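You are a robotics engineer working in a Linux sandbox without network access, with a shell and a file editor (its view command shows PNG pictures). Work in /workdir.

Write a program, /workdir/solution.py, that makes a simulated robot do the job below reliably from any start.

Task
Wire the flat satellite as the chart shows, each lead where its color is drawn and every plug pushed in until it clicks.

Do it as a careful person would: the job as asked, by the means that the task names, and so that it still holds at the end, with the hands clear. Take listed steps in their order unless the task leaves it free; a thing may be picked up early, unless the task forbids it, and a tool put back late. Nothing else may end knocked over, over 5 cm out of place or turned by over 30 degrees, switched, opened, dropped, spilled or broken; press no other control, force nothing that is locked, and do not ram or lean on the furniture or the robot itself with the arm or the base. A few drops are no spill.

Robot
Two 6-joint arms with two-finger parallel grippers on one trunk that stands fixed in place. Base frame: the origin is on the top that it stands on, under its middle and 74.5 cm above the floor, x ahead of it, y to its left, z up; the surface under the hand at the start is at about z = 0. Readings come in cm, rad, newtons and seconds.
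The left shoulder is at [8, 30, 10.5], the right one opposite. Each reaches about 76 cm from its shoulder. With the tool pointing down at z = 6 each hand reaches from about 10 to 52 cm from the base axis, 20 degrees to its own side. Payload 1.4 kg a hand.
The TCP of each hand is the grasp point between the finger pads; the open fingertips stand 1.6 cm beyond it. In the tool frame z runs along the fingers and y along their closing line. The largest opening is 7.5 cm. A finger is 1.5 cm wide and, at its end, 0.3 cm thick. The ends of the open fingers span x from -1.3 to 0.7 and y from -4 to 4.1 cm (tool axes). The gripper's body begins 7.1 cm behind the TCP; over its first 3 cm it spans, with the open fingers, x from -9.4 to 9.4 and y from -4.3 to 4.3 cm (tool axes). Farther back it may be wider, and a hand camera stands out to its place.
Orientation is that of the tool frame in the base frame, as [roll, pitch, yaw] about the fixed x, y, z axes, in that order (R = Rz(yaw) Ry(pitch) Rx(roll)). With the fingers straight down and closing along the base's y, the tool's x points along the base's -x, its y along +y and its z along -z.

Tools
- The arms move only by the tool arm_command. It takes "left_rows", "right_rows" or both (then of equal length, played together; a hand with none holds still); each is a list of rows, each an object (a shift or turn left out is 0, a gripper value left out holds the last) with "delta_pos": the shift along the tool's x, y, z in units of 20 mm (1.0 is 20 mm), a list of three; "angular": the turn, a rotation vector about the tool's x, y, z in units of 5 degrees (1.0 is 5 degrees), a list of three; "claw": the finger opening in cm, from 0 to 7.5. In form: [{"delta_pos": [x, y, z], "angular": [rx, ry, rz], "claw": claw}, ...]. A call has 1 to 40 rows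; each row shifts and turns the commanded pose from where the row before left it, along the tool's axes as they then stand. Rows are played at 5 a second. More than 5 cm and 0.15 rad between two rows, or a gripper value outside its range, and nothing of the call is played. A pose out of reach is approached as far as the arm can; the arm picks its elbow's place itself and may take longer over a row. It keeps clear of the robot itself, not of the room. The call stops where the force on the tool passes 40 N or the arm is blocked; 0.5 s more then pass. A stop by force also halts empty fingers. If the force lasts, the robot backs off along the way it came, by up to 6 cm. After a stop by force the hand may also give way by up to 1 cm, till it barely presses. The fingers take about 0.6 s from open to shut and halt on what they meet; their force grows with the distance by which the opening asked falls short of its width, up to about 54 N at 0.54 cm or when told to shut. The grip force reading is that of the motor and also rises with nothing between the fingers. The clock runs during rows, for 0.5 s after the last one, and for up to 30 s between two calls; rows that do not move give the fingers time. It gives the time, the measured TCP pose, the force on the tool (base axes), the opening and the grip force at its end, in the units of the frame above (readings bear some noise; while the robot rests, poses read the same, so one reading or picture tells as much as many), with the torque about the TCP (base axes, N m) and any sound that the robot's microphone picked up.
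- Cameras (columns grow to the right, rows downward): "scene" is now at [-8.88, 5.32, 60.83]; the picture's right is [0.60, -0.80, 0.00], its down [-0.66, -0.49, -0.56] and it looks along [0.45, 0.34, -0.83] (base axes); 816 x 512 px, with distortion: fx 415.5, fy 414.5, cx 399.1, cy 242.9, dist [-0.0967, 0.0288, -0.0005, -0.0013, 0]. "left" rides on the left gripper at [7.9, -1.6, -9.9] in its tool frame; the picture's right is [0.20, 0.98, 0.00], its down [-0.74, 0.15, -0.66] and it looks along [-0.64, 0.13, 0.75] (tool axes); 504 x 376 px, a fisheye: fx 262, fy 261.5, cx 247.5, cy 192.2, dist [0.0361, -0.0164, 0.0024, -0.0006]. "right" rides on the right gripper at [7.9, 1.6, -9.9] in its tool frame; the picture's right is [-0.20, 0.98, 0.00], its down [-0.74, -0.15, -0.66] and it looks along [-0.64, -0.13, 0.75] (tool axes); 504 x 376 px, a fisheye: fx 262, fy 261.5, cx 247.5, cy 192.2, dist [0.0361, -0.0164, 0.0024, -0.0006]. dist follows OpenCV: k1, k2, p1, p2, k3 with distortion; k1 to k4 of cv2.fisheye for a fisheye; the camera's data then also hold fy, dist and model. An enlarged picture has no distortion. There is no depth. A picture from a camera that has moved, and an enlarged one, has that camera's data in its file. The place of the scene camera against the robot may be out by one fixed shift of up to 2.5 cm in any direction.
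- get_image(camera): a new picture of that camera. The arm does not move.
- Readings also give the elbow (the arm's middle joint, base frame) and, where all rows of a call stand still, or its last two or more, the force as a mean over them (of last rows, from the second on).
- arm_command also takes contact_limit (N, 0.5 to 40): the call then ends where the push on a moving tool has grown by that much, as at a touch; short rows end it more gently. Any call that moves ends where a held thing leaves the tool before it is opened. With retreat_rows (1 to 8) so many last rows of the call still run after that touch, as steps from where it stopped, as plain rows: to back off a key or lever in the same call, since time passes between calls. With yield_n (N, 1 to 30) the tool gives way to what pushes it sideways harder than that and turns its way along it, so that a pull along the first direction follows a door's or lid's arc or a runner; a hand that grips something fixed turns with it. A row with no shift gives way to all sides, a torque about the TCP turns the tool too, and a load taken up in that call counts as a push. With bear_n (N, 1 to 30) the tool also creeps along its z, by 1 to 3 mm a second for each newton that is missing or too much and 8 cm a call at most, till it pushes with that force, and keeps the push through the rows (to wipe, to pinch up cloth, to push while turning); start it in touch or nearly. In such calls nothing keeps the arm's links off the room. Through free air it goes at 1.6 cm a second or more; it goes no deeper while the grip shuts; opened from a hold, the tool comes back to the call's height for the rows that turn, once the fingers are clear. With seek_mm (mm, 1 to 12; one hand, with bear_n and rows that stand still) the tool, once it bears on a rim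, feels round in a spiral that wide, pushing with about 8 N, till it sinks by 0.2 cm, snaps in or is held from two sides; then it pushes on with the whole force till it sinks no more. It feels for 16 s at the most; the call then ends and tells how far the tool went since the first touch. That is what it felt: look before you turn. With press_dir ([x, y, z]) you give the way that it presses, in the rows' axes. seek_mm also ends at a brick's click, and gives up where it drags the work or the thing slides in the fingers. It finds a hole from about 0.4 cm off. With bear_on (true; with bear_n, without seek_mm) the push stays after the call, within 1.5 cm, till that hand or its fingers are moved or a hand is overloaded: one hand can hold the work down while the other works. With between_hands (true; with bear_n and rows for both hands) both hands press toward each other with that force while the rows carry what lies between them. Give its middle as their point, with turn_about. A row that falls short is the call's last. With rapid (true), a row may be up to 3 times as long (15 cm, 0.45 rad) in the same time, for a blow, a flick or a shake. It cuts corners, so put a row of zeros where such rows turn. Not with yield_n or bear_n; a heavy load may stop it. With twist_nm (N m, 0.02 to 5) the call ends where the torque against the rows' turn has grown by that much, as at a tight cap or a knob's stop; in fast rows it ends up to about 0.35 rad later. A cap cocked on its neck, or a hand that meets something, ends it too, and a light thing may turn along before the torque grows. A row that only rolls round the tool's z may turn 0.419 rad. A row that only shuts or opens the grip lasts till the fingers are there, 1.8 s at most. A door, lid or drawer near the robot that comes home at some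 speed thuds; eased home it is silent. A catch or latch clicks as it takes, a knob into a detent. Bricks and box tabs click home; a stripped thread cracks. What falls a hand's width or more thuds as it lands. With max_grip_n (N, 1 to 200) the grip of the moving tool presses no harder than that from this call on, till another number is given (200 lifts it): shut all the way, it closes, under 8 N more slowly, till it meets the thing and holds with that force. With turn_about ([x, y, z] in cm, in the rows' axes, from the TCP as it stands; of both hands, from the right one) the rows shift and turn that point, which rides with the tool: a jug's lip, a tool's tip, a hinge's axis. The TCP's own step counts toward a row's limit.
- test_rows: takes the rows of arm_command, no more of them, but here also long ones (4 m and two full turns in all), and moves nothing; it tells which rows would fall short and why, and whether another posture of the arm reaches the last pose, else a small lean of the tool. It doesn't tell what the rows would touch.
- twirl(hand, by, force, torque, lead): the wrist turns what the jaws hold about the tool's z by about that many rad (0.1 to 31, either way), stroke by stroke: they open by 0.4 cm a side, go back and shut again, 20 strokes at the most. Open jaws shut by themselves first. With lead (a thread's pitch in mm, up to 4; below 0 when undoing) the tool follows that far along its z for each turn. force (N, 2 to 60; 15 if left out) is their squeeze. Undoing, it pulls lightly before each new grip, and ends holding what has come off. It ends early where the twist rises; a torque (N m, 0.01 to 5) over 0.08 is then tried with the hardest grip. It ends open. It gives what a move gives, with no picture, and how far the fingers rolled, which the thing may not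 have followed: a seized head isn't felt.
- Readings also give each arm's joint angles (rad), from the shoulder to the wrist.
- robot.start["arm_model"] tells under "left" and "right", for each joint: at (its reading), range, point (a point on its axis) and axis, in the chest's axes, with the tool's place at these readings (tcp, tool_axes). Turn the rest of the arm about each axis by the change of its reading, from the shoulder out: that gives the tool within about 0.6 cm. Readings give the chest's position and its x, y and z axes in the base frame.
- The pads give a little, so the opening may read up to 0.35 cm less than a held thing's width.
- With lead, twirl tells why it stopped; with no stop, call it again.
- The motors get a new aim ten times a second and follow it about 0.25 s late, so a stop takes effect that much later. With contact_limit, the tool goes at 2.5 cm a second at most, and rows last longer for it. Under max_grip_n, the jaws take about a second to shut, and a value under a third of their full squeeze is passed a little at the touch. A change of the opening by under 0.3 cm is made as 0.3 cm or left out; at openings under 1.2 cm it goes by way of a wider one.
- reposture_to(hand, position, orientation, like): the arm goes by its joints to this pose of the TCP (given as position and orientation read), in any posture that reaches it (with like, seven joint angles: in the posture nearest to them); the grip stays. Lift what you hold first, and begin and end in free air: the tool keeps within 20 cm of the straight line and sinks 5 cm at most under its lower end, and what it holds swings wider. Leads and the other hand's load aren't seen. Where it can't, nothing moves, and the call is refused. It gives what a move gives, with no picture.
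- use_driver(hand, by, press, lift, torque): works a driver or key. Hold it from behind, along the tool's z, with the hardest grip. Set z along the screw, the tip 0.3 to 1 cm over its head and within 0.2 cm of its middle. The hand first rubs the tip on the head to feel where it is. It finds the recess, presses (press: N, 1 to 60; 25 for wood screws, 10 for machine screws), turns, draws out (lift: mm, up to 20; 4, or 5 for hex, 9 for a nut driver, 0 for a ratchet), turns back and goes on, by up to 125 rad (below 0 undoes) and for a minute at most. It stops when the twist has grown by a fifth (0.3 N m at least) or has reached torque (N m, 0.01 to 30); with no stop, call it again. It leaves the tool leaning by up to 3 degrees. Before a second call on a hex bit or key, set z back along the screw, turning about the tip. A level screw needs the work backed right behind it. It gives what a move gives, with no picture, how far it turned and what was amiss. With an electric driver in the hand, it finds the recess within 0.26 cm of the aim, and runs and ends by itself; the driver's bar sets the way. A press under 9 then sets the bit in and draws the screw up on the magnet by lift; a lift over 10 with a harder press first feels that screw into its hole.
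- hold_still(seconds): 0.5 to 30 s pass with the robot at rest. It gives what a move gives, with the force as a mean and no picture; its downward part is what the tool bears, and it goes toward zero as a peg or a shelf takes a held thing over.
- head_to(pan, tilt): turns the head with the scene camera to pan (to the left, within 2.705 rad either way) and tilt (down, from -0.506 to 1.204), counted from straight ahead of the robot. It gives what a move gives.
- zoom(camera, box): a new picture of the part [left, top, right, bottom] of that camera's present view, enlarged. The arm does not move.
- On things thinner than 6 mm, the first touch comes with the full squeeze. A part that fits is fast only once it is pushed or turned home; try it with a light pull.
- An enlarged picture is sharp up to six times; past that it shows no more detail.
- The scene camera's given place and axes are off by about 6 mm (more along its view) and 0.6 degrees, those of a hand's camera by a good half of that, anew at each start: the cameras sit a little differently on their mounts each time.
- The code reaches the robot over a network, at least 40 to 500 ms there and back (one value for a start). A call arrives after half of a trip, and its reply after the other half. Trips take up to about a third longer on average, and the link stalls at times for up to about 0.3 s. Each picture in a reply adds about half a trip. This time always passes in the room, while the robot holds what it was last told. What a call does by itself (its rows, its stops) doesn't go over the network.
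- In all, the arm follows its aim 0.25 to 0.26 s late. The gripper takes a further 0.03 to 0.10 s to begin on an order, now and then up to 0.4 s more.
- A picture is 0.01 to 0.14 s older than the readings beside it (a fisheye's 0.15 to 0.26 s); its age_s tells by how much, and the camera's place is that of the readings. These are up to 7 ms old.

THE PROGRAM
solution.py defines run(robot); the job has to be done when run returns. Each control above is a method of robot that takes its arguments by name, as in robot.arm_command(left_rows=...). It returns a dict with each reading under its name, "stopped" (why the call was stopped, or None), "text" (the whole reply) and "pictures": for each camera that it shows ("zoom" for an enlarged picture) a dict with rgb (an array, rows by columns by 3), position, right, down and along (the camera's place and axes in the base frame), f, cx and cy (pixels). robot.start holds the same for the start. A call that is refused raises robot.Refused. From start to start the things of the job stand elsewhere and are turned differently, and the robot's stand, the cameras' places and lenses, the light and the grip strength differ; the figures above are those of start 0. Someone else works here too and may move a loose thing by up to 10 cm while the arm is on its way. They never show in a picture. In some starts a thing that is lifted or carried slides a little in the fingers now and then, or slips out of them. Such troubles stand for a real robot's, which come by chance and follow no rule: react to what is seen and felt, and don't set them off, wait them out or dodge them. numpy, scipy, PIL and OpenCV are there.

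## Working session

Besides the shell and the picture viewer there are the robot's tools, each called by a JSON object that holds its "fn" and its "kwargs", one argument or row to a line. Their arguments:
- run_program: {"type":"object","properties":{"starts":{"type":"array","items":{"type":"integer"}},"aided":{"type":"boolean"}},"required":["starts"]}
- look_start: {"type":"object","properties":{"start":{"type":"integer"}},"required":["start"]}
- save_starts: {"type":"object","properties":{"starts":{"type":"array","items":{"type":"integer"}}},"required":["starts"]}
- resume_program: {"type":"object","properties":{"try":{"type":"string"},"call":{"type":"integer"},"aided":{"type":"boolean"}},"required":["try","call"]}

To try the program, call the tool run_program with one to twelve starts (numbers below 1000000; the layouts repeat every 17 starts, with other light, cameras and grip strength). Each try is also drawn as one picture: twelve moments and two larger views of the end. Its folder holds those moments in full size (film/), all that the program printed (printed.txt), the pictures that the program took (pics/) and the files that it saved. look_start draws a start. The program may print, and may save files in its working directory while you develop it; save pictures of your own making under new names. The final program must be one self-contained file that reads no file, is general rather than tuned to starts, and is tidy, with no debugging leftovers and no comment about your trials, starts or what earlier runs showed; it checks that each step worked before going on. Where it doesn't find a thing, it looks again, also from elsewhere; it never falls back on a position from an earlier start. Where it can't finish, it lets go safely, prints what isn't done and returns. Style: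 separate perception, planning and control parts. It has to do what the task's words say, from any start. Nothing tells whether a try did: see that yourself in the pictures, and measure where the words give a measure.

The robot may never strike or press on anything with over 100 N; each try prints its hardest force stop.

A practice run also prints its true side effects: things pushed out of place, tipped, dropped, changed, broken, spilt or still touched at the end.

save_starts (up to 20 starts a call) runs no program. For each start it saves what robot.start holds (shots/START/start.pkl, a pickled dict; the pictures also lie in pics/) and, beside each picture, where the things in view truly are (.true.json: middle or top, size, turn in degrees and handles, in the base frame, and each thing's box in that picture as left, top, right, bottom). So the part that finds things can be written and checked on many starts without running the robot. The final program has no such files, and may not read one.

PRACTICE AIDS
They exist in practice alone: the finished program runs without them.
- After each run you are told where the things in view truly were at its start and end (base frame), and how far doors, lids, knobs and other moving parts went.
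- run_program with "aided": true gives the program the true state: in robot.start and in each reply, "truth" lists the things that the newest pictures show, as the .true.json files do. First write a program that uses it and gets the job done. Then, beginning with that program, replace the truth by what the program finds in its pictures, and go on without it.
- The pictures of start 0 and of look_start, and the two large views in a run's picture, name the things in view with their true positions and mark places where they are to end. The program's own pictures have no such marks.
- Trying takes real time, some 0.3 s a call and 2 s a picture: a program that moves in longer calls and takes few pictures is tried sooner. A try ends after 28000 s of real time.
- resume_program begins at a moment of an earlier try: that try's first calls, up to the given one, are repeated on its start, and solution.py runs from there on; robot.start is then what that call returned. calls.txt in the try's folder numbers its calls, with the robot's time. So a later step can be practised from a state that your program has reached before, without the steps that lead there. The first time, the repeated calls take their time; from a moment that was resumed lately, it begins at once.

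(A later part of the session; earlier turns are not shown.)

{"fn": "run_program", "kwargs": {
  "starts": [8],
  "aided": true
}}

```text
start 8: the program ran to its end; ended at 9 s after 10 calls; force stops 0; side effects: none; picture: runs/002_start8/film.png
truly, at the start (base frame, cm): red lead middle [37.7, 44.2, 0.3]; red plug middle [28.3, 47.9, 0.8], turned -99.0 degrees; red plug middle [27.6, 43.7, 0.8], turned -99.0 degrees; orange lead middle [49.1, 52.0, 0.3]; orange plug middle [41.8, 59.0, 0.8], turned -121.0 degrees; orange plug middle [39.6, 55.4, 0.8], turned -121.0 degrees; yellow lead middle [31.3, 58.6, 0.3]; yellow plug middle [21.7, 61.8, 0.8], turned -96.0 degrees; yellow plug middle [21.2, 57.6, 0.8], turned -96.0 degrees; blue lead middle [49.8, -13.7, 0.3]; blue plug middle [39.8, -12.6, 0.8], turned -84.0 degrees; blue plug middle [40.2, -16.8, 0.8], turned -84.0 degrees; green lead middle [27.4, -2.9, 0.3]; green plug middle [17.6, 0.0, 0.8], turned -94.0 degrees; green plug middle [17.3, -4.2, 0.8], turned -94.0 degrees; heater collar middle [35.5, 103.0, 1.4], turned -90.0 degrees
truly, at the end (base frame, cm): red lead middle [37.7, 44.2, 0.3]; red plug middle [28.3, 47.9, 0.8], turned -99.0 degrees; red plug middle [27.6, 43.7, 0.8], turned -99.0 degrees; orange lead middle [49.1, 52.0, 0.3]; orange plug middle [41.8, 59.0, 0.8], turned -121.0 degrees; orange plug middle [39.6, 55.4, 0.8], turned -121.0 degrees; yellow lead middle [31.3, 58.6, 0.3]; yellow plug middle [21.7, 61.8, 0.8], turned -96.0 degrees; yellow plug middle [21.2, 57.6, 0.8], turned -96.0 degrees; blue lead middle [49.8, -13.7, 0.3]; blue plug middle [39.8, -12.6, 0.8], turned -84.0 degrees; blue plug middle [40.2, -16.8, 0.8], turned -84.0 degrees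; green lead middle [27.4, -2.9, 0.3]; green plug middle [17.6, 0.0, 0.8], turned -94.0 degrees; green plug middle [17.3, -4.2, 0.8], turned -94.0 degrees; wiring chart middle [61.3, 24.0, 13.3], turned -86.0 degrees
ners': [[42.3, -16.6, 0.8], [56.1, -14.5, 0.2], [55.6, -11.3, 0.2], [41.8, -12.4, 0.8]], 'top_z': 0.8}, {'name': 'blue plug', 'centre': [39.8, -12.6, 0.8], 'size': [1.5, 1.5, 4.6], 'yaw': -84.0, 'tilt': 90, 'foot_top_z': [0.0, 1.5]}, {'name': 'blue plug', 'centre': [40.2, -16.8, 0.8], 'size': [1.5, 1.5, 4.6], 'yaw': -84.0, 'tilt': 90, 'foot_top_z': [0.0, 1.5]}, {'name': 'green lead', 'centre': [27.4, -2.9, 0.3], 'corners': [[33.3, -5.3, 0.2], [33.9, -1.7, 0.2], [19.7, -0.2, 0.8], [19.4, -4.4, 0.8]], 'top_z': 0.8}, {'name': 'green plug', 'centre': [17.6, 0.0, 0.8], 'size': [1.5, 1.5, 4.6], 'yaw': -94.0, 'tilt': 90, 'foot_top_z': [0.0, 1.5]}, {'name': 'green plug', 'centre': [17.3, -4.2, 0.8], 'size': [1.5, 1.5, 4.6], 'yaw': -94.0, 'tilt': 90, 'foot_top_z': [0.0, 1.5]}, {'name': 'wiring chart', 'centre': [61.3, 24.0, 13.3], 'size': [42.0, 19.3, 26.5], 'yaw': -86.0, 'tilt': 0, 'foot_top_z': [0.0, 26.5]}], 'pictures': {}}
time_s: 7.0
left_position: [18.92, 62.88, 11.9]
left_orientation: [3.129, -0.007, -3.138]
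left_force: [-0.6, 0.2, -0.2]
left_moment: [0.01, -0.01, 0.02]
left_width: 7.5
left_grip_force: 0.0
left_joint angles: [-1.08, 0.379, 0.0, 1.398, 1.358, 1.583, -1.077]
left_elbow: [11.51, 40.4, 34.99]
right_position: [39.69, -13.74, 12.62]
right_orientation: [3.129, -0.007, -3.138]
right_force: [-6.0, -2.6, -2.9]
right_moment: [0.03, -0.08, 0.05]
right_width: 1.5
right_grip_force: 0.0
right_joint angles: [0.398, 0.585, 0.0, 1.063, 1.496, 1.557, 0.394]
right_elbow: [21.3, -23.58, 32.51]
chest position: [-0.01, -0.01, 10.5]
chest axes: [[1.0, 0.0, 0.0], [0.0, 1.0, 0.0], [0.0, 0.0, 1.0]]
head pan, tilt: [-0.3, 0.901] 15.003930807113647 dict_keys([])
time_s: 8.8
left_position: [18.92, 62.88, 11.9]
left_orientation: [3.129, -0.007, -3.138]
left_force: [0.2, 0.4, -0.9]
left_mean force: [-0.01, -0.18, -0.11]
left_moment: [-0.05, 0.01, 0.01]
left_width: 7.5
left_grip_force: 0.0
left_joint angles: [-1.08, 0.379, 0.0, 1.398, 1.358, 1.583, -1.077]
left_elbow: [11.51, 40.4, 34.99]
right_position: [39.69, -13.73, 12.63]
right_orientation: [3.129, -0.007, -3.138]
right_force: [-6.0, -1.3, -2.1]
right_mean force: [-5.74, -2.98, -2.77]
right_moment: [0.05, -0.02, 0.05]
right_width: 1.5
right_grip_force: 0.0
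right_joint angles: [0.398, 0.585, 0.0, 1.063, 1.496, 1.557, 0.394]
right_elbow: [21.3, -23.58, 32.51]
chest position: [-0.01, -0.01, 10.5]
chest axes: [[1.0, 0.0, 0.0], [0.0, 1.0, 0.0], [0.0, 0.0, 1.0]]
head pan, tilt: [-0.3, 0.901] 16.481550216674805 dict_keys([])
```

```bash
cd /workdir; ls -R runs/002_start8; cat runs/002_start8/calls.txt; cut -c1-600 runs/002_start8/printed.txt | grep -v '^left_\|^right_\|^chest'
```

```text
runs/002_start8:
calls.txt
film
film.png
pics
printed.txt
solution.py
test.txt

runs/002_start8/film:
00_0s.png
01_0s.png
02_0s.png
03_5s.png
04_5s.png
05_5s.png
06_5s.png
07_5s.png
08_5s.png
09_9s.png
10_9s.png
11_9s.png

runs/002_start8/pics:
000_left.json
000_left.png
000_right.json
000_right.png
000_scene.json
000_scene.png
001_zoom.json
001_zoom.png
002_zoom.json
002_zoom.png
003_zoom.json
003_zoom.png
004_zoom.json
004_zoom.png
005_right.json
005_right.png
006_zoom.json
006_zoom.png
1 0.2 s zoom
2 0.6 s zoom
3 1.1 s zoom
4 1.5 s zoom
5 2.0 s get_image
6 2.4 s zoom
7 5.0 s arm_command
8 5.3 s test_rows
9 7.0 s head_to
10 8.8 s hold_still
/workdir/runs/002_start8 ['.link', 'solution.py', 'printed.txt', 'pics'] 3.13.15 (main, Aug  5 2026, 12:25:43) [GCC 15.3.0]
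['Refused', 'start']
[{'name': 'red lead', 'centre': [37.7, 44.2, 0.3], 'corners': [[43.3, 41.7, 0.2], [44.1, 44.7, 0.2], [30.3, 47.5, 0.8], [29.7, 43.4, 0.8]], 'top_z': 0.8}, {'name': 'red plug', 'centre': [28.3, 47.9, 0.8], 'size': [1.5, 1.5, 4.6], 'yaw': -99.0, 'tilt': 90, 'foot_top_z': [0.0, 1.5]}, {'name': 'red plug', 'centre': [27.6, 43.7, 0.8], 'size': [1.5, 1.5, 4.6], 'yaw': -99.0, 'tilt': 90, 'foot_top_z': [0.0, 1.5]}, {'name': 'orange lead', 'centre': [49.1, 52.0, 0.3], 'corners': [[53.3, 47.2, 0.2], [55.1, 50.0, 0.2], [43.6, 57.9, 0.8], [41.4, 54.3, 0.8]], 'top_z': 0.8}, {'name': 'orange plug', 'centre'
7.35 times; it has an f, cx and cy of its own 1.4455182552337646
{'position': array([-6.65,  2.95, 61.9 ]), 'right': array([ 0.3007, -0.9537,  0.    ]), 'down': array([-0.7206, -0.2272, -0.6551]), 'along': array([ 0.6248,  0.197 , -0.7555]), 'f': 2875.0, 'cx': -512.0, 'cy': -950.0, 'age_s': 0.113} (510, 816, 3)
taken 8.415605783462524
4.35 times; it has an f, cx and cy of its own 9.872968912124634
{'position': array([ 32.  , -27.99,  22.45]), 'right': array([0.2055, 0.9787, 0.0039]), 'down': array([ 0.747 , -0.1594,  0.6454]), 'along': array([ 0.6322, -0.1297, -0.7639]), 'f': 1138.9, 'cx': 263.5, 'cy': 424.1, 'age_s': 0.176} (504, 504, 3)
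time_s: 5.0
right joints allow a turn about the tool's z of: [1.571, -2.443]
head pan, tilt: [0.305, 0.857] 12.22354245185852 dict_keys([]) dict_keys(['stopped', 'text', 'time_s', 'left_position', 'left_orientation', 'left_force', 'left_moment', 'left_width', 'left_grip_force', 'left_joint angles', 'left_elbow', 'right_position', 'right_orientation', 'right_force', 'right_moment', 'right_width', 'right_grip_force', 'right_joint angles', 'right_elbow', "right joints allow a turn about the tool's z of", 'chest position', 'chest axes', 'head pan, tilt', 'truth', 'pictures'])
{'stopped': None, 'text': 'right hand would fall short: row 1 (row 1: joint 4 at its end (1 is at the shoulder); short by 57.1 cm and 0.0 rad; no clear posture reaches the last pose from here)', 'right hand would fall short': 'row 1 (row 1: joint 4 at its end (1 is at the shoulder); short by 57.1 cm and 0.0 rad; no clear posture reaches the last pose from here)', 'truth': [{'name': 'red lead', 'centre': [37.7, 44.2, 0.3], 'corners': [[43.3, 41.7, 0.2], [44.1, 44.7, 0.2], [30.3, 47.5, 0.8], [29.7, 43.4, 0.8]], 'top_z': 0.8}, {'name': 'red plug', 'centre': [28.3, 47.9, 0.8], 'size': [1.5, 1.5, 4
time_s: 7.0
head pan, tilt: [-0.3, 0.901] 15.003930807113647 dict_keys([])
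time_s: 8.8
head pan, tilt: [-0.3, 0.901] 16.481550216674805 dict_keys([])
```

```bash
cd /workdir; cat > mont.py <<'E'
import sys, cv2, numpy as np
def mont(files, out, cols=2, h=None, label=True):
    ims=[cv2.imread(f) if isinstance(f,str) else f for f in files]
    if h: ims=[cv2.resize(i,(int(i.shape[1]*h/i.shape[0]),h),interpolation=cv2.INTER_AREA if i.shape[0]>h else cv2.INTER_CUBIC) for i in ims]
    H=max(i.shape[0] for i in ims); W=max(i.shape[1] for i in ims)
    rows=(len(ims)+cols-1)//cols
    o=np.zeros((H*rows,W*cols,3),np.uint8)
    for k,i in enumerate(ims):
        r,c=divmod(k,cols); o[r*H:r*H+i.shape[0],c*W:c*W+i.shape[1]]=i
        if label and isinstance(files[k],str): cv2.putText(o,files[k].split('/')[-1][:-4],(c*W+3,r*H+14),0,0.5,(255,0,255),1)
    cv2.imwrite(out,o)
if __name__=='__main__':
    mont(sys.argv[4:],sys.argv[1],int(sys.argv[2]),int(sys.argv[3]) or None)
E
python3 mont.py v/a.png 2 0 runs/002_start8/pics/00[1234]_zoom.png
```

```text
(no output)
```

View /workdir/v/a.png

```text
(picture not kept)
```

```bash
cd /workdir; ls; ls runs; python3 mont.py v/a.png 2 0 runs/002_start8/pics/005_right.png runs/002_start8/pics/006_zoom.png; cat runs/002_start8/pics/006_zoom.json
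```

```text
mont.py
pics
runs
shots
solution.py
start0
v
002_start8
{"position": [32.0, -27.99, 22.45], "right": [0.2055, 0.9787, 0.0039], "down": [0.747, -0.1594, 0.6454], "along": [0.6322, -0.1297, -0.7639], "f": 1138.9, "cx": 263.5, "cy": 424.1, "age_s": 0.176}
```

View /workdir/runs/002_start8/film.png

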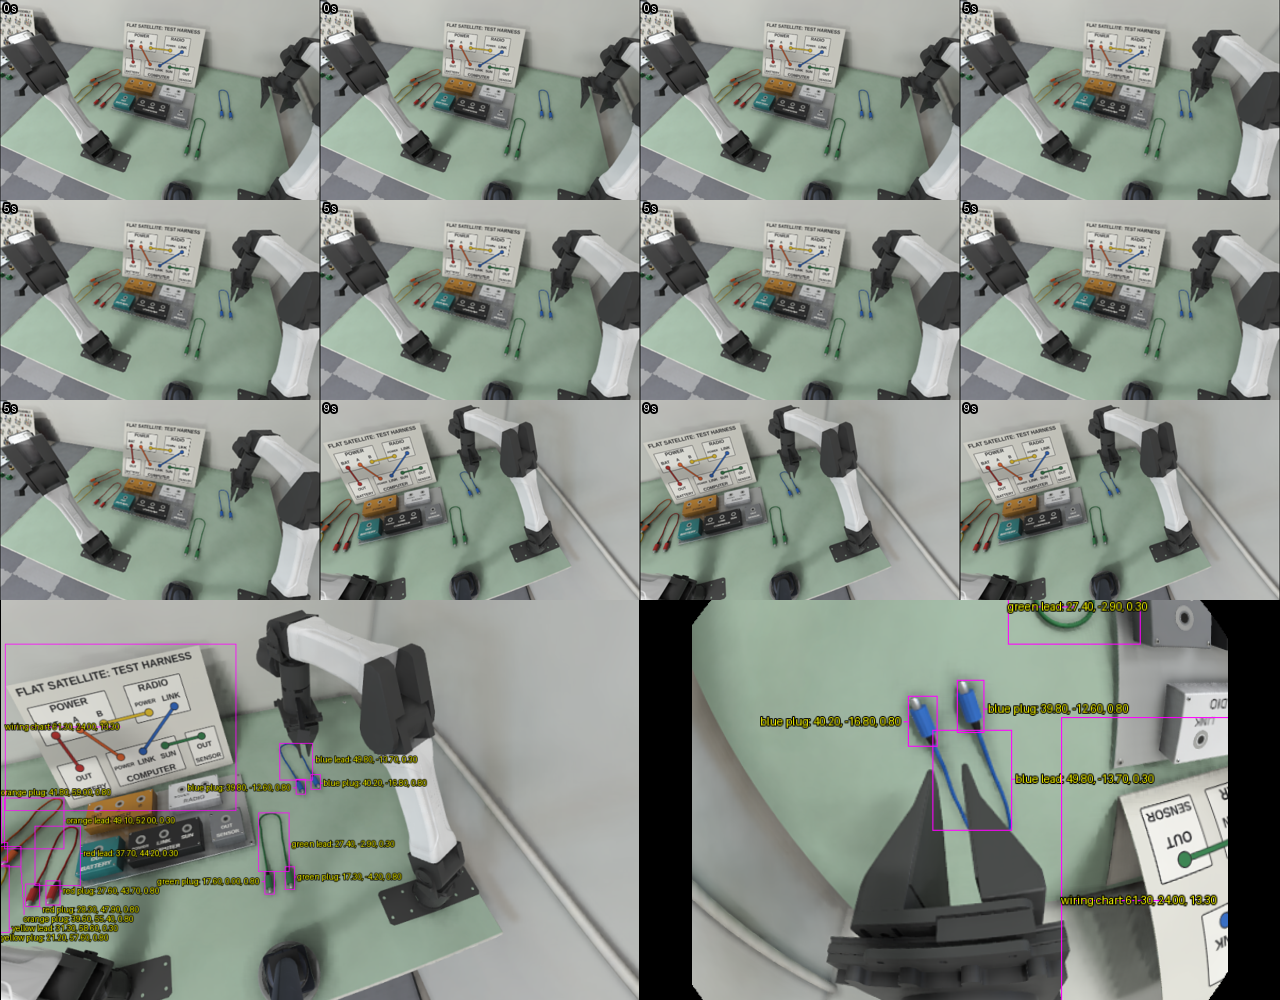

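```bash
cd /workdir; mkdir -p dev; cat > dev/kin.py <<'E'
import numpy as np
from scipy.spatial.transform import Rotation as Rot
def unit(v):
    v=np.asarray(v,float); return v/np.linalg.norm(v)
def rotv(v): return Rot.from_rotvec(v).as_matrix()
def rvec(R): return Rot.from_matrix(R).as_rotvec()
def rpy(a): return Rot.from_euler('xyz',a).as_matrix()
def Rx(a): c,s=np.cos(a),np.sin(a); return np.array([[1,0,0],[0,c,-s],[0,s,c]])
def Ry(a): c,s=np.cos(a),np.sin(a); return np.array([[c,0,s],[0,1,0],[-s,0,c]])
def Rz(a): c,s=np.cos(a),np.sin(a); return np.array([[c,-s,0],[s,c,0],[0,0,1]])
DOWN=np.diag([-1.,1,-1])
def wrap(a): return (a+np.pi)%(2*np.pi)-np.pi
class Kin:
    def __init__(s,start,side):
        m=start['arm_model'][side]; ch=np.array(start['chest position'])
        idx=[0,1,3,4,5,6]
        s.at=np.array(m['at'])[idx]; s.rng=np.array(m['range'])[idx]
        s.pt=np.array(m['point'])[idx]+ch; s.ax=np.array([unit(m['axis'][i]) for i in idx])
        s.tcp=np.array(m['tcp'])+ch; s.R=Rot.from_matrix(np.array(m['tool_axes']).T).as_matrix()
        s.sg=np.sign(s.ax[0,2])
        s.base=s.pt[0,:2]; s.sz=s.pt[1,2]; s.r0=np.linalg.norm(s.pt[1,:2]-s.base)
        s.l1=np.linalg.norm(s.pt[2]-s.pt[1]); s.l2=np.linalg.norm(s.pt[3]-s.pt[2])
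        rad=np.array([np.cos(s.sg*s.at[0]),np.sin(s.sg*s.at[0]),0])
        d=s.pt[3]-s.pt[2]; s.bend=s.at[1]+s.at[2]-np.arctan2(d@rad,d[2])
        W=s.pt[4]+s.ax[4]*((s.pt[5]-s.pt[4])@s.ax[4])
        s.l3=np.linalg.norm(W-s.pt[3]); s.off=s.R.T@(s.tcp-W)
    def fk(s,q):
        p=s.tcp.copy(); R=s.R.copy()
        for i in range(5,-1,-1):
            T=rotv(s.ax[i]*(q[i]-s.at[i])); p=s.pt[i]+T@(p-s.pt[i]); R=T@R
        return p,R
    def ik(s,p,R):
        """returns q, margin (rad to nearest limit) or None"""
        W=p-R@s.off; a=np.arctan2(W[1]-s.base[1],W[0]-s.base[0])
        Rl=Rz(-a)@R; z=Rl[:,2]
        phi=np.arctan2(z[0],z[2])%(2*np.pi)
        side=np.arcsin(np.clip(z[1],-1,1))
        R0=Ry(phi-np.pi)@Rx(side)@DOWN
        M=R0.T@Rl; roll=np.arctan2(M[1,0],M[0,0])
        r=np.hypot(*(W[:2]-s.base))-s.r0-s.l3*np.sin(phi); h=W[2]-s.sz-s.l3*np.cos(phi)
        c=(r*r+h*h-s.l1**2-s.l2**2)/(2*s.l1*s.l2)
        if abs(c)>1: return None
        e=np.arccos(c); q2=np.arctan2(r,h)-np.arctan2(s.l2*np.sin(e),s.l1+s.l2*np.cos(e))
        q3=e+s.bend
        return np.array([s.sg*a,q2,q3,phi-q2-q3,np.pi/2-s.sg*side,s.sg*roll])
    def margin(s,q):
        if q is None: return -9
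        return min((q-s.rng[:,0]).min(),(s.rng[:,1]-q).min())
def q6(r,side): return np.array(r[side+'_joint angles'])[[0,1,3,4,5,6]]
def pose(r,side): return np.array(r[side+'_position'],float), rpy(r[side+'_orientation'])
E
cat > dev/t1.py <<'E'
import pickle,sys; sys.path.insert(0,'/workdir/dev')
from kin import *
np.set_printoptions(precision=3,suppress=True)
s0=pickle.load(open('/workdir/shots/0/start.pkl','rb'))
for side in ['left','right']:
    k=Kin(s0,side); print(k.base,k.sz,k.r0,k.l1,k.l2,k.l3,k.bend,k.off)
    for i in [0,1,2,4]:
        s=pickle.load(open(f'/workdir/shots/{i}/start.pkl','rb'))
        p,R=pose(s,side); q=q6(s,side)
        pf,Rf=k.fk(q); print(side,i,pf-p,rvec(Rf.T@R),k.ik(p,R)-q)
    rng=np.random.default_rng(0)
    for _ in range(4):
        q=np.array([0,.5,1.3,.5,1.57,0])+rng.uniform(-.8,.8,6); print(k.ik(*k.fk(q))-q)
# camera mount per start
for i in range(6):
    s=pickle.load(open(f'/workdir/shots/{i}/start.pkl','rb'))
    for side in ['left','right']:
        p,R=pose(s,side); c=s['pictures'][side]
        print(i,side,R.T@(c['position']-p),R.T@c['right'],R.T@c['along'],c['f'],c['cx'],c['cy'],c['dist'])
E
python3 dev/t1.py
```

```text
[ 5.98 30.  ] 10.49 2.000099997500125 26.402914611837836 25.225473236393402 7.408163436580842 0.24038775787182187 [ 4.4    0.002 16.621]
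left 0 [ 0.003 -0.036 -0.015] [-0.     0.001 -0.002] [-0.001  0.    -0.001  0.001  0.     0.001]
left 1 [-0.045  0.009  0.064] [ 0.002  0.    -0.   ] [ 0.001  0.001  0.001 -0.    -0.     0.002]
left 2 [ 0.015  0.009 -0.008] [-0.     0.001 -0.001] [ 0.    -0.     0.     0.     0.001  0.001]
left 4 [-0.054  0.008 -0.004] [ 0. -0. -0.] [ 0.002  0.    -0.001  0.    -0.     0.002]
[ 0. -0.  0. -0. -0. -0.]
[ 0.    -0.     0.001 -0.    -0.     0.   ]
[ 0. -0.  0. -0.  0. -0.]
[ 0. -0.  0. -0.  0. -0.]
[  5.98 -30.  ] 10.49 2.000099997500125 26.404995739442942 25.22513230887006 7.395785686708076 0.2398793057950439 [ 4.405 -0.005 16.631]
right 0 [-0.015  0.04  -0.014] [-0.    -0.001  0.001] [-0.001  0.    -0.001  0.     0.    -0.   ]
right 1 [-0.031  0.023 -0.045] [-0.001 -0.    -0.001] [-0.001  0.001 -0.003  0.002 -0.001 -0.001]
right 2 [-0.047 -0.008 -0.042] [-0.001 -0.    -0.   ] [-0.     0.002 -0.004  0.002 -0.001 -0.001]
right 4 [-0.051  0.018  0.011] [ 0.    -0.     0.002] [-0.001  0.002 -0.002 -0.     0.     0.001]
[ 0. -0.  0. -0.  0. -0.]
[ 0. -0.  0. -0.  0.  0.]
[ 0. -0.  0. -0.  0. -0.]
[ 0. -0.  0.  0.  0. -0.]
0 left [ 7.851 -1.672 -9.813] [0.202 0.979 0.001] [-0.643  0.132  0.755] 262.0 247.5 192.2 [ 0.036 -0.016  0.002 -0.001]
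0 right [ 7.865  1.647 -9.902] [-0.203  0.979  0.002] [-0.642 -0.134  0.755] 262.0 247.5 192.2 [ 0.036 -0.016  0.002 -0.001]
1 left [ 7.839 -1.612 -9.843] [0.202 0.979 0.   ] [-0.644  0.133  0.754] 262.0 247.5 192.2 [ 0.036 -0.016  0.002 -0.001]
1 right [ 7.869  1.66  -9.915] [-0.203  0.979  0.   ] [-0.643 -0.133  0.754] 262.0 247.5 192.2 [ 0.036 -0.016  0.002 -0.001]
2 left [ 7.917 -1.677 -9.844] [0.203 0.979 0.002] [-0.643  0.132  0.755] 262.0 247.5 192.2 [ 0.036 -0.016  0.002 -0.001]
2 right [ 7.92   1.614 -9.901] [-0.203  0.979  0.002] [-0.643 -0.134  0.754] 262.0 247.5 192.2 [ 0.036 -0.016  0.002 -0.001]
3 left [ 7.869 -1.693 -9.813] [ 0.203  0.979 -0.001] [-0.643  0.134  0.754] 262.0 247.5 192.2 [ 0.036 -0.016  0.002 -0.001]
3 right [ 7.897  1.597 -9.886] [-0.202  0.979 -0.001] [-0.643 -0.132  0.755] 262.0 247.5 192.2 [ 0.036 -0.016  0.002 -0.001]
4 left [ 7.841 -1.602 -9.868] [0.202 0.979 0.001] [-0.644  0.132  0.754] 262.0 247.5 192.2 [ 0.036 -0.016  0.002 -0.001]
4 right [ 7.894  1.645 -9.935] [-0.202  0.979  0.001] [-0.643 -0.133  0.754] 262.0 247.5 192.2 [ 0.036 -0.016  0.002 -0.001]
5 left [ 7.939 -1.702 -9.821] [0.205 0.979 0.001] [-0.642  0.134  0.755] 262.0 247.5 192.2 [ 0.036 -0.016  0.002 -0.001]
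5 right [ 7.936  1.628 -9.884] [-0.201  0.98   0.002] [-0.643 -0.133  0.754] 262.0 247.5 192.2 [ 0.036 -0.016  0.002 -0.001]
```

```bash
cd /workdir; cat > dev/lib.py <<'E'
import sys, pickle, time, numpy as np, cv2
from kin import *
np.set_printoptions(precision=2,suppress=True,linewidth=200)
S0=pickle.load(open('/workdir/shots/0/start.pkl','rb'))
class Bot:
    def __init__(s,robot):
        s.r=robot; s.last=robot.start
        s.k={h:Kin(S0,h) for h in ('left','right')}
        s.cmd={h:pose(s.last,h) for h in s.k}; s.n=0; s.log=[]
    def call(s,name,**kw):
        r=getattr(s.r,name)(**kw)
        if 'left_position' in r: s.last=r
        return r
    def pose(s,h): return pose(s.last,h)
    def rows(s,p0,R0,poses,claw=None):
        out=[]
        for p,R in poses:
            row={'delta_pos':[float(x) for x in R0.T@(p-p0)/2],'angular':[float(x) for x in np.degrees(rvec(R0.T@R))/5]}
            if claw is not None: row['claw']=float(claw)
            out.append(row); p0,R0=p,R
        return out
    def line(s,p0,R0,p,R,step=3.,turn=.12):
        w=rvec(R0.T@R); n=max(1,int(np.ceil(max(np.linalg.norm(p-p0)/step,np.linalg.norm(w)/turn))))
        return [(p0+(p-p0)*i/n,R0@rotv(w*i/n)) for i in range(1,n+1)]
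    def joint_path(s,h,p0,R0,p,R,step=3.,turn=.12):
        k=s.k[h]; qa=k.ik(p0,R0); qb=k.ik(p,R)
        assert k.margin(qb)>0,(qb)
        n=1
        while 1:
            ps=[k.fk(qa+(qb-qa)*i/n) for i in range(1,n+1)]; ps[-1]=(p,R)
            al=[(p0,R0)]+ps
            if all(np.linalg.norm(a[0]-b[0])<=step and np.linalg.norm(rvec(a[1].T@b[1]))<=turn for a,b in zip(al,al[1:])): return ps
            n+=1
    def go(s,h,p,R=None,claw=None,step=3.,turn=.12,joint=False,tag='',frm='meas',hold=0,**kw):
        p=np.array(p,float); p0,R0=s.pose(h) if frm=='meas' else s.cmd[h]
        if R is None: R=s.cmd[h][1]
        ps=s.joint_path(h,p0,R0,p,R,step,turn) if joint else s.line(p0,R0,p,R,step,turn)
        rows=s.rows(p0,R0,ps+[ps[-1]]*hold,claw)
        for i in range(0,len(rows),40):
            r=s.call('arm_command',**{h+'_rows':rows[i:i+40]},**kw)
            if r['stopped']: break
        s.cmd[h]=(p,R); s.show(h,r,tag); return r
    def show(s,h,r,tag=''):
        pm,Rm=pose(r,h); p,R=s.cmd[h]
        extra=[l for l in r['text'].split('\n') if not l.startswith(('left_','right_','chest','head','time_s')) and 'joints allow' not in l]
        print(f"{r['time_s']:.1f} {tag} {h} at {pm} err {pm-p} rot {np.degrees(rvec(Rm@R.T))} F {r[h+'_force']} w {r[h+'_width']} g {r[h+'_grip_force']} q {q6(r,h)}",r['stopped'] or '',extra or '')
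    def claw(s,h,w,n=4,**kw):
        r=s.call('arm_command',**{h+'_rows':[{'claw':w}]*n},**kw); s.show(h,r,'claw'); return r
    def _keep(s,p,r,cam):
        s.n+=1; d={k:v for k,v in p.items()}; d['cam']=cam; d['read']={k:v for k,v in s.last.items() if k not in('pictures','text','truth')}; d['truth']=r.get('truth')
        pickle.dump(d,open(f'pic{s.n:03d}.pkl','wb')); print('pic',s.n,cam); return p
    def pic(s,cam):
        r=s.call('get_image',camera=cam); return s._keep(r['pictures'][cam],r,cam)
    def zoom(s,cam,box):
        r=s.call('zoom',camera=cam,box=[int(round(x)) for x in box]); return s._keep(r['pictures']['zoom'],r,cam)
def cam_R(c): return np.array([c['right'],c['down'],c['along']],float).T
def project(c,P):
    X=(np.atleast_2d(P)-c['position'])@cam_R(c); x=X[:,0]/X[:,2]; y=X[:,1]/X[:,2]
    if c.get('model')=='fisheye':
        r=np.hypot(X[:,0],X[:,1]); t=np.arctan2(r,X[:,2]); k=c['dist']; td=t*(1+k[0]*t**2+k[1]*t**4+k[2]*t**6+k[3]*t**8)
        x=X[:,0]/r*td; y=X[:,1]/r*td
    elif c.get('model')=='radial':
        k1,k2,p1,p2,k3=c['dist']; r2=x*x+y*y; g=1+k1*r2+k2*r2**2+k3*r2**3
        x,y=x*g+2*p1*x*y+p2*(r2+2*x*x),y*g+p1*(r2+2*y*y)+2*p2*x*y
    return np.c_[c['f']*x+c['cx'],c.get('fy',c['f'])*y+c['cy']]
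def rays(c,uv):
    uv=np.atleast_2d(np.asarray(uv,float)); K=np.array([[c['f'],0,c['cx']],[0,c.get('fy',c['f']),c['cy']],[0,0,1.]])
    if c.get('model')=='fisheye': n=cv2.fisheye.undistortPoints(uv[:,None],K,np.array(c['dist'],float))[:,0]
    elif c.get('model')=='radial': n=cv2.undistortPoints(uv[:,None],K,np.array(c['dist'],float))[:,0]
    else: n=(uv-K[:2,2])/[K[0,0],K[1,1]]
    d=np.c_[n,np.ones(len(n))]@cam_R(c).T
    return d/np.linalg.norm(d,axis=1)[:,None]
def on_plane(c,uv,z):
    d=rays(c,uv); return c['position']+d*((z-c['position'][2])/d[:,2])[:,None]
E
cat > solution.py <<'E'
import sys; sys.path.insert(0,'/workdir/dev')
from lib import *
def run(robot):
    b=Bot(robot); h='right'
    b.go(h,[30,-15,14],DOWN,tag='a')
    for i in range(3):
        r=b.call('arm_command',right_rows=[{}]); b.show(h,r,'zero')
    for i in range(6):
        r=b.call('arm_command',right_rows=[{'delta_pos':[0,0.05,0]}]); b.show(h,r,'1mm y')
    for i in range(6):
        r=b.call('arm_command',right_rows=[{'delta_pos':[0,-0.05,0]}]); b.show(h,r,'-1mm y')
    for i in range(6):
        r=b.call('arm_command',right_rows=[{'delta_pos':[0.05,0,0]}]); b.show(h,r,'1mm x')
    for i in range(6):
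        r=b.call('arm_command',right_rows=[{'delta_pos':[0,0,0.05]}]); b.show(h,r,'1mm z')
    for i in range(6):
        r=b.call('arm_command',right_rows=[{'delta_pos':[0,0,-0.05]}]); b.show(h,r,'-1mm z')
    # hand shown side-on to the scene camera
    r=b.call('head_to',pan=0.0,tilt=0.8); sc=b.pic('scene')
    al=np.array(sc['along'])
    p=np.array([26,3,24.]); v=unit(p-sc['position']); z=np.array([0,1.,0]); z=unit(z-v*(z@v))
    for y,w in ((v,1.5),(-v,7.5)):
        R=np.c_[np.cross(y,z),y,z]; q=b.k[h].ik(p,R); print(q,b.k[h].margin(q))
        if b.k[h].margin(q)>0:
            b.go(h,[26,-10,24],DOWN)
            b.go(h,p,R,claw=1.5,joint=True)
            u=project(sc,p-z*10)[0]; b.zoom('scene',[u[0]-150,u[1]-110,u[0]+150,u[1]+110])
            u=project(sc,p-z*1)[0]; b.zoom('scene',[u[0]-55,u[1]-35,u[0]+55,u[1]+35])
            y=np.cross(z,v); R=np.c_[np.cross(y,z),y,z]
            if b.k[h].margin(b.k[h].ik(p,R))<0: R=R@Rz(np.pi)
            b.go(h,p,R,claw=1.5,joint=True)
            u=project(sc,p-z*10)[0]; b.zoom('scene',[u[0]-150,u[1]-110,u[0]+150,u[1]+110])
            u=project(sc,p-z*1)[0]; b.zoom('scene',[u[0]-55,u[1]-35,u[0]+55,u[1]+35])
            break
    b.go(h,[25,-25,20],DOWN,joint=True)
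    h='left'
    b.go(h,[25,50,20],Rz(0.8)@DOWN,joint=True,claw=7.5)
    for p,yaw in (([33,30,18],0),([37,22,14],-.3),([33,12,14],-.5),([30,22,12],0.8),([30,26,12],-1.5)):
        R=Rz(yaw)@DOWN
        if b.k[h].margin(b.k[h].ik(np.array(p,float),R))<0: print('skip',p); continue
        b.go(h,p,R,joint=True); b.pic(h); b.zoom(h,[110,0,390,280])
E
```

```text
(no output)
```

{"fn": "run_program", "kwargs": {
  "starts": [8]
}}

```text
start 8: the program crashed; ended at 48 s after 43 calls; force stops 0; side effects: none; picture: runs/003_start8/film.png
truly, at the start (base frame, cm): red lead middle [37.7, 44.2, 0.3]; red plug middle [28.3, 47.9, 0.8], turned -99.0 degrees; red plug middle [27.6, 43.7, 0.8], turned -99.0 degrees; orange lead middle [49.1, 52.0, 0.3]; orange plug middle [41.8, 59.0, 0.8], turned -121.0 degrees; orange plug middle [39.6, 55.4, 0.8], turned -121.0 degrees; yellow lead middle [31.3, 58.6, 0.3]; yellow plug middle [21.7, 61.8, 0.8], turned -96.0 degrees; yellow plug middle [21.2, 57.6, 0.8], turned -96.0 degrees; blue lead middle [49.8, -13.7, 0.3]; blue plug middle [39.8, -12.6, 0.8], turned -84.0 degrees; blue plug middle [40.2, -16.8, 0.8], turned -84.0 degrees; green lead middle [27.4, -2.9, 0.3]; green plug middle [17.6, 0.0, 0.8], turned -94.0 degrees; green plug middle [17.3, -4.2, 0.8], turned -94.0 degrees; heater collar middle [35.5, 103.0, 1.4], turned -90.0 degrees
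truly, at the end (base frame, cm): red lead middle [37.7, 44.2, 0.3]; red plug middle [28.3, 47.9, 0.8], turned -99.0 degrees; red plug middle [27.6, 43.7, 0.8], turned -99.0 degrees; orange lead middle [49.1, 52.0, 0.3]; orange plug middle [41.8, 59.0, 0.8], turned -121.0 degrees; orange plug middle [39.6, 55.4, 0.8], turned -121.0 degrees; yellow lead middle [31.3, 58.6, 0.3]; yellow plug middle [21.7, 61.8, 0.8], turned -96.0 degrees; yellow plug middle [21.2, 57.6, 0.8], turned -96.0 degrees; blue lead middle [49.8, -13.7, 0.3]; blue plug middle [39.8, -12.6, 0.8], turned -84.0 degrees; blue plug middle [40.2, -16.8, 0.8], turned -84.0 degrees; green lead middle [27.4, -2.9, 0.3]; green plug middle [17.6, 0.0, 0.8], turned -94.0 degrees; green plug middle [17.3, -4.2, 0.8], turned -94.0 degrees; wiring chart middle [61.3, 24.0, 13.3], turned -86.0 degrees
 F [5.4, 3.3, 3.7] w 7.5 g 0.2 q [0.49 0.17 1.6  1.37 1.56 0.49]  
30.1 -1mm z right at [ 29.38 -14.97  13.35] err [-0.62  0.03 -0.65] rot [0.09 0.63 0.09] F [1.4, 0.8, -0.3] w 7.5 g 0.0 q [0.49 0.17 1.6  1.37 1.56 0.49]  
31.1 -1mm z right at [ 29.37 -14.98  13.36] err [-0.63  0.02 -0.64] rot [ 0.09  0.63 -0.03] F [2.9, 1.2, 0.4] w 7.5 g 0.1 q [0.49 0.17 1.6  1.37 1.56 0.49]  
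32.1 -1mm z right at [ 29.34 -14.95  13.35] err [-0.66  0.05 -0.65] rot [0.09 0.63 0.09] F [0.0, -1.1, -1.6] w 7.5 g 0.0 q [0.49 0.17 1.6  1.37 1.56 0.49]  
33.1 -1mm z right at [ 29.34 -15.    13.36] err [-0.66  0.   -0.64] rot [0.09 0.69 0.09] F [-0.3, -0.9, -2.8] w 7.5 g 0.1 q [0.49 0.17 1.6  1.37 1.56 0.49]  
34.1 -1mm z right at [ 29.3  -14.97  13.44] err [-0.7   0.03 -0.56] rot [0.09 0.69 0.09] F [-0.3, 0.3, -2.3] w 7.5 g 0.1 q [0.49 0.17 1.6  1.38 1.56 0.49]  
35.1 -1mm z right at [ 29.31 -14.96  13.59] err [-0.69  0.04 -0.41] rot [0.09 0.63 0.09] F [-1.6, -1.2, -2.9] w 7.5 g 0.1 q [0.49 0.17 1.59 1.38 1.56 0.49]  
pic 1 scene
[ 0.76 -0.17  2.7  -1.03  0.72 -2.21] -0.1495007223876459
[ 0.6  -0.11  2.38 -0.79  0.56  0.95] 0.5268690228925463
38.3  right at [ 28.09 -13.25  17.29] err [ 2.09 -3.25 -6.71] rot [0.32 0.11 0.09] F [-1.3, -1.7, -2.7] w 7.5 g 0.1 q [0.56 0.17 1.44 1.52 1.57 0.56]  ['right hand out of reach, approached as far as the arm can: row 2 (row 2: joint 4 at its end (1 is at the shoulder); short by 1.7 cm and 0.0 rad)']
42.6  right at [26.54  3.13 24.1 ] err [0.54 0.13 0.1 ] rot [-0.73 -0.17 -0.81] F [2.9, 1.9, 2.8] w 1.5 g 0.1 q [ 0.59 -0.1   2.36 -0.75  0.57  0.93]  
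pic 2 scene
pic 3 scene
47.1  right at [25.8   3.02 24.22] err [-0.2   0.02  0.22] rot [ 0.56 -0.09  0.63] F [1.2, 0.5, 1.8] w 1.5 g 0.0 q [ 0.73 -0.34  2.53 -0.71  0.69 -0.62]  
pic 4 scene
pic 5 scene
Traceback (most recent call last):
  File "solution.py", line 35, in run
    b.go(h,[25,-25,20],DOWN,joint=True)
    ~~~~^^^^^^^^^^^^^^^^^^^^^^^^^^^^^^^
  File "/workdir/dev/lib.py", line 37, in go
    ps=s.joint_path(h,p0,R0,p,R,step,turn) if joint else s.line(p0,R0,p,R,step,turn)
       ~~~~~~~~~~~~^^^^^^^^^^^^^^^^^^^^^^^
  File "/workdir/dev/lib.py", line 27, in joint_path
    assert k.margin(qb)>0,(qb)
           ^^^^^^^^^^^^^^
AssertionError: [ 0.21 -0.08  1.6   1.62  1.57  0.21]
```

```bash
cd /workdir; head -36 runs/003_start8/printed.txt | cut -c1-170; ls runs/003_start8/pics; python3 mont.py v/a.png 2 0 runs/003_start8/pics/00[2345]_zoom.png
```

```text
1.9 a right at [ 30.06 -14.75  13.85] err [ 0.06  0.25 -0.15] rot [0.38 0.52 0.2 ] F [0.5, 0.4, -0.4] w 7.5 g 0.1 q [0.49 0.2  1.55 1.39 1.56 0.48]  
2.9 zero right at [ 30.04 -14.7   13.85] err [ 0.04  0.3  -0.15] rot [0.38 0.52 0.32] F [2.9, 0.1, 1.0] w 7.5 g 0.0 q [0.49 0.2  1.55 1.39 1.56 0.48]  
3.9 zero right at [ 30.03 -14.7   13.85] err [ 0.03  0.3  -0.15] rot [0.38 0.52 0.32] F [3.2, 1.6, 1.0] w 7.5 g 0.0 q [0.49 0.2  1.55 1.39 1.56 0.48]  
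4.9 zero right at [ 30.03 -14.7   13.85] err [ 0.03  0.3  -0.15] rot [0.38 0.52 0.32] F [3.3, 0.2, 0.8] w 7.5 g 0.1 q [0.49 0.2  1.55 1.39 1.56 0.48]  
5.9 1mm y right at [ 30.03 -14.7   13.85] err [ 0.03  0.3  -0.15] rot [0.38 0.52 0.32] F [2.7, 0.2, 1.0] w 7.5 g 0.0 q [0.49 0.2  1.55 1.39 1.56 0.48]  
6.9 1mm y right at [ 30.03 -14.66  13.87] err [ 0.03  0.34 -0.13] rot [0.38 0.52 0.2 ] F [2.5, 0.3, -0.1] w 7.5 g 0.0 q [0.49 0.2  1.55 1.39 1.56 0.48]  
7.9 1mm y right at [ 30.02 -14.6   13.84] err [ 0.02  0.4  -0.16] rot [0.49 0.52 0.2 ] F [-0.2, -1.3, -1.1] w 7.5 g 0.1 q [0.49 0.2  1.55 1.39 1.56 0.49]  
8.9 1mm y right at [ 30.01 -14.61  13.84] err [ 0.01  0.39 -0.16] rot [0.38 0.52 0.2 ] F [1.2, 0.1, 0.6] w 7.5 g 0.2 q [0.49 0.2  1.55 1.39 1.56 0.49]  
9.9 1mm y right at [ 29.94 -14.49  13.85] err [-0.06  0.51 -0.15] rot [0.38 0.63 0.09] F [-2.3, -2.6, -1.9] w 7.5 g 0.0 q [0.5  0.2  1.55 1.39 1.56 0.49]  
11.0 1mm y right at [ 29.92 -14.41  13.85] err [-0.08  0.59 -0.15] rot [0.38 0.52 0.2 ] F [0.2, -1.2, -0.6] w 7.5 g 0.1 q [0.5  0.2  1.55 1.39 1.56 0.5 ]  
12.0 -1mm y right at [ 29.93 -14.44  13.86] err [-0.07  0.56 -0.14] rot [0.38 0.52 0.09] F [-0.5, 0.1, 0.0] w 7.5 g 0.1 q [0.5  0.2  1.55 1.39 1.56 0.49]  
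13.0 -1mm y right at [ 29.97 -14.5   13.85] err [-0.03  0.5  -0.15] rot [ 0.44  0.52 -0.03] F [-0.4, -0.3, 0.0] w 7.5 g 0.1 q [0.5  0.2  1.55 1.39 1.56 0.49]  
14.0 -1mm y right at [ 29.99 -14.54  13.85] err [-0.01  0.46 -0.15] rot [ 0.44  0.52 -0.03] F [0.1, 0.7, -0.2] w 7.5 g 0.1 q [0.49 0.2  1.55 1.39 1.56 0.49]  
15.0 -1mm y right at [ 29.99 -14.58  13.87] err [-0.01  0.42 -0.13] rot [ 0.44  0.52 -0.03] F [0.7, 1.0, 0.6] w 7.5 g 0.0 q [0.49 0.2  1.55 1.39 1.56 0.49]  
16.0 -1mm y right at [ 30.05 -14.69  13.86] err [ 0.05  0.31 -0.14] rot [ 0.44  0.4  -0.09] F [2.6, 2.9, 0.6] w 7.5 g 0.0 q [0.49 0.2  1.55 1.39 1.56 0.49]  
17.0 -1mm y right at [ 30.04 -14.7   13.86] err [ 0.04  0.3  -0.14] rot [ 0.44  0.52 -0.09] F [2.4, 2.7, 1.5] w 7.5 g 0.0 q [0.49 0.2  1.55 1.39 1.56 0.49]  
18.0 1mm x right at [ 29.99 -14.7   13.84] err [-0.01  0.3  -0.16] rot [ 0.44  0.52 -0.09] F [2.8, 3.5, 1.3] w 7.5 g 0.0 q [0.49 0.2  1.56 1.39 1.56 0.49]  
19.0 1mm x right at [ 29.92 -14.74  13.87] err [-0.08  0.26 -0.13] rot [ 0.44  0.52 -0.09] F [4.5, 3.4, 2.6] w 7.5 g 0.0 q [0.49 0.19 1.56 1.39 1.56 0.49]  
20.0 1mm x right at [ 29.84 -14.79  13.9 ] err [-0.16  0.21 -0.1 ] rot [0.32 0.52 0.03] F [6.6, 2.9, 2.2] w 7.5 g 0.1 q [0.49 0.19 1.56 1.39 1.56 0.49]  
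21.0 1mm x right at [ 29.7  -14.81  13.92] err [-0.3   0.19 -0.08] rot [0.21 0.4  0.09] F [3.8, 1.3, 1.3] w 7.5 g 0.0 q [0.49 0.18 1.57 1.39 1.56 0.49]  
22.0 1mm x right at [ 29.65 -14.85  13.91] err [-0.35  0.15 -0.09] rot [0.21 0.4  0.09] F [2.5, 2.1, 1.8] w 7.5 g 0.1 q [0.49 0.18 1.57 1.39 1.56 0.49]  
23.0 1mm x right at [ 29.43 -14.92  13.83] err [-0.57  0.08 -0.17] rot [0.21 0.52 0.09] F [4.9, 2.6, 2.8] w 7.5 g 0.0 q [0.49 0.18 1.58 1.39 1.56 0.49]  
24.1 1mm z right at [ 29.34 -14.96  13.76] err [-0.66  0.04 -0.24] rot [0.09 0.63 0.09] F [3.6, 1.8, 2.4] w 7.5 g 0.0 q [0.49 0.17 1.59 1.39 1.56 0.49]  
25.1 1mm z right at [ 29.4  -14.93  13.74] err [-0.6   0.07 -0.26] rot [0.21 0.4  0.09] F [3.7, 1.1, 2.6] w 7.5 g 0.0 q [0.49 0.17 1.59 1.38 1.56 0.49]  
26.1 1mm z right at [ 29.44 -14.92  13.63] err [-0.56  0.08 -0.37] rot [0.21 0.4  0.09] F [3.4, 2.5, 2.1] w 7.5 g 0.1 q [0.49 0.17 1.59 1.38 1.56 0.49]  
27.1 1mm z right at [ 29.43 -14.92  13.63] err [-0.57  0.08 -0.37] rot [0.21 0.4  0.09] F [3.2, 1.9, 2.3] w 7.5 g 0.0 q [0.49 0.17 1.59 1.38 1.56 0.49]  
28.1 1mm z right at [ 29.42 -14.92  13.54] err [-0.58  0.08 -0.46] rot [0.21 0.4  0.09] F [2.9, 1.6, 2.1] w 7.5 g 0.1 q [0.49 0.17 1.59 1.38 1.56 0.49]  
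29.1 1mm z right at [ 29.4  -14.93  13.37] err [-0.6   0.07 -0.63] rot [0.21 0.52 0.09] F [5.4, 3.3, 3.7] w 7.5 g 0.2 q [0.49 0.17 1.6  1.37 1.56 0.49]  
30.1 -1mm z right at [ 29.38 -14.97  13.35] err [-0.62  0.03 -0.65] rot [0.09 0.63 0.09] F [1.4, 0.8, -0.3] w 7.5 g 0.0 q [0.49 0.17 1.6  1.37 1.56 0.49]  
31.1 -1mm z right at [ 29.37 -14.98  13.36] err [-0.63  0.02 -0.64] rot [ 0.09  0.63 -0.03] F [2.9, 1.2, 0.4] w 7.5 g 0.1 q [0.49 0.17 1.6  1.37 1.56 0.49]  
32.1 -1mm z right at [ 29.34 -14.95  13.35] err [-0.66  0.05 -0.65] rot [0.09 0.63 0.09] F [0.0, -1.1, -1.6] w 7.5 g 0.0 q [0.49 0.17 1.6  1.37 1.56 0.49]  
33.1 -1mm z right at [ 29.34 -15.    13.36] err [-0.66  0.   -0.64] rot [0.09 0.69 0.09] F [-0.3, -0.9, -2.8] w 7.5 g 0.1 q [0.49 0.17 1.6  1.37 1.56 0.49]  
34.1 -1mm z right at [ 29.3  -14.97  13.44] err [-0.7   0.03 -0.56] rot [0.09 0.69 0.09] F [-0.3, 0.3, -2.3] w 7.5 g 0.1 q [0.49 0.17 1.6  1.38 1.56 0.49]  
35.1 -1mm z right at [ 29.31 -14.96  13.59] err [-0.69  0.04 -0.41] rot [0.09 0.63 0.09] F [-1.6, -1.2, -2.9] w 7.5 g 0.1 q [0.49 0.17 1.59 1.38 1.56 0.49]  
pic 1 scene
[ 0.76 -0.17  2.7  -1.03  0.72 -2.21] -0.1495007223876459
000_left.json
000_left.png
000_right.json
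000_right.png
000_scene.json
000_scene.png
043_scene.json
043_scene.png
047_zoom.json
047_zoom.png
048_zoom.json
048_zoom.png
050_zoom.json
050_zoom.png
051_zoom.json
051_zoom.png[ WARN:0@0.008] global loadsave.cpp:275 findDecoder imread_('runs/003_start8/pics/00[2345]_zoom.png'): can't open/read file: check file path/integrity
Traceback (most recent call last):
  File "/workdir/mont.py", line 13, in <module>
    mont(sys.argv[4:],sys.argv[1],int(sys.argv[2]),int(sys.argv[3]) or None)
    ~~~~^^^^^^^^^^^^^^^^^^^^^^^^^^^^^^^^^^^^^^^^^^^^^^^^^^^^^^^^^^^^^^^^^^^^
  File "/workdir/mont.py", line 5, in mont
    H=max(i.shape[0] for i in ims); W=max(i.shape[1] for i in ims)
  File "/workdir/mont.py", line 5, in <genexpr>
    H=max(i.shape[0] for i in ims); W=max(i.shape[1] for i in ims)
          ^^^^^^^
AttributeError: 'NoneType' object has no attribute 'shape'
```

View /workdir/v/a.png

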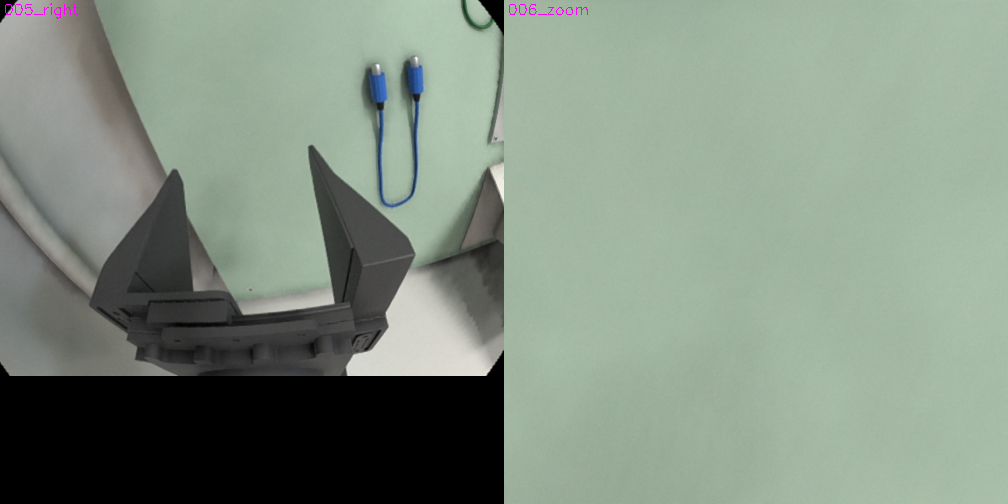

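```bash
cd /workdir; python3 mont.py v/a.png 2 0 runs/003_start8/pics/0[45]*_zoom.png
```

```text
(no output)
```

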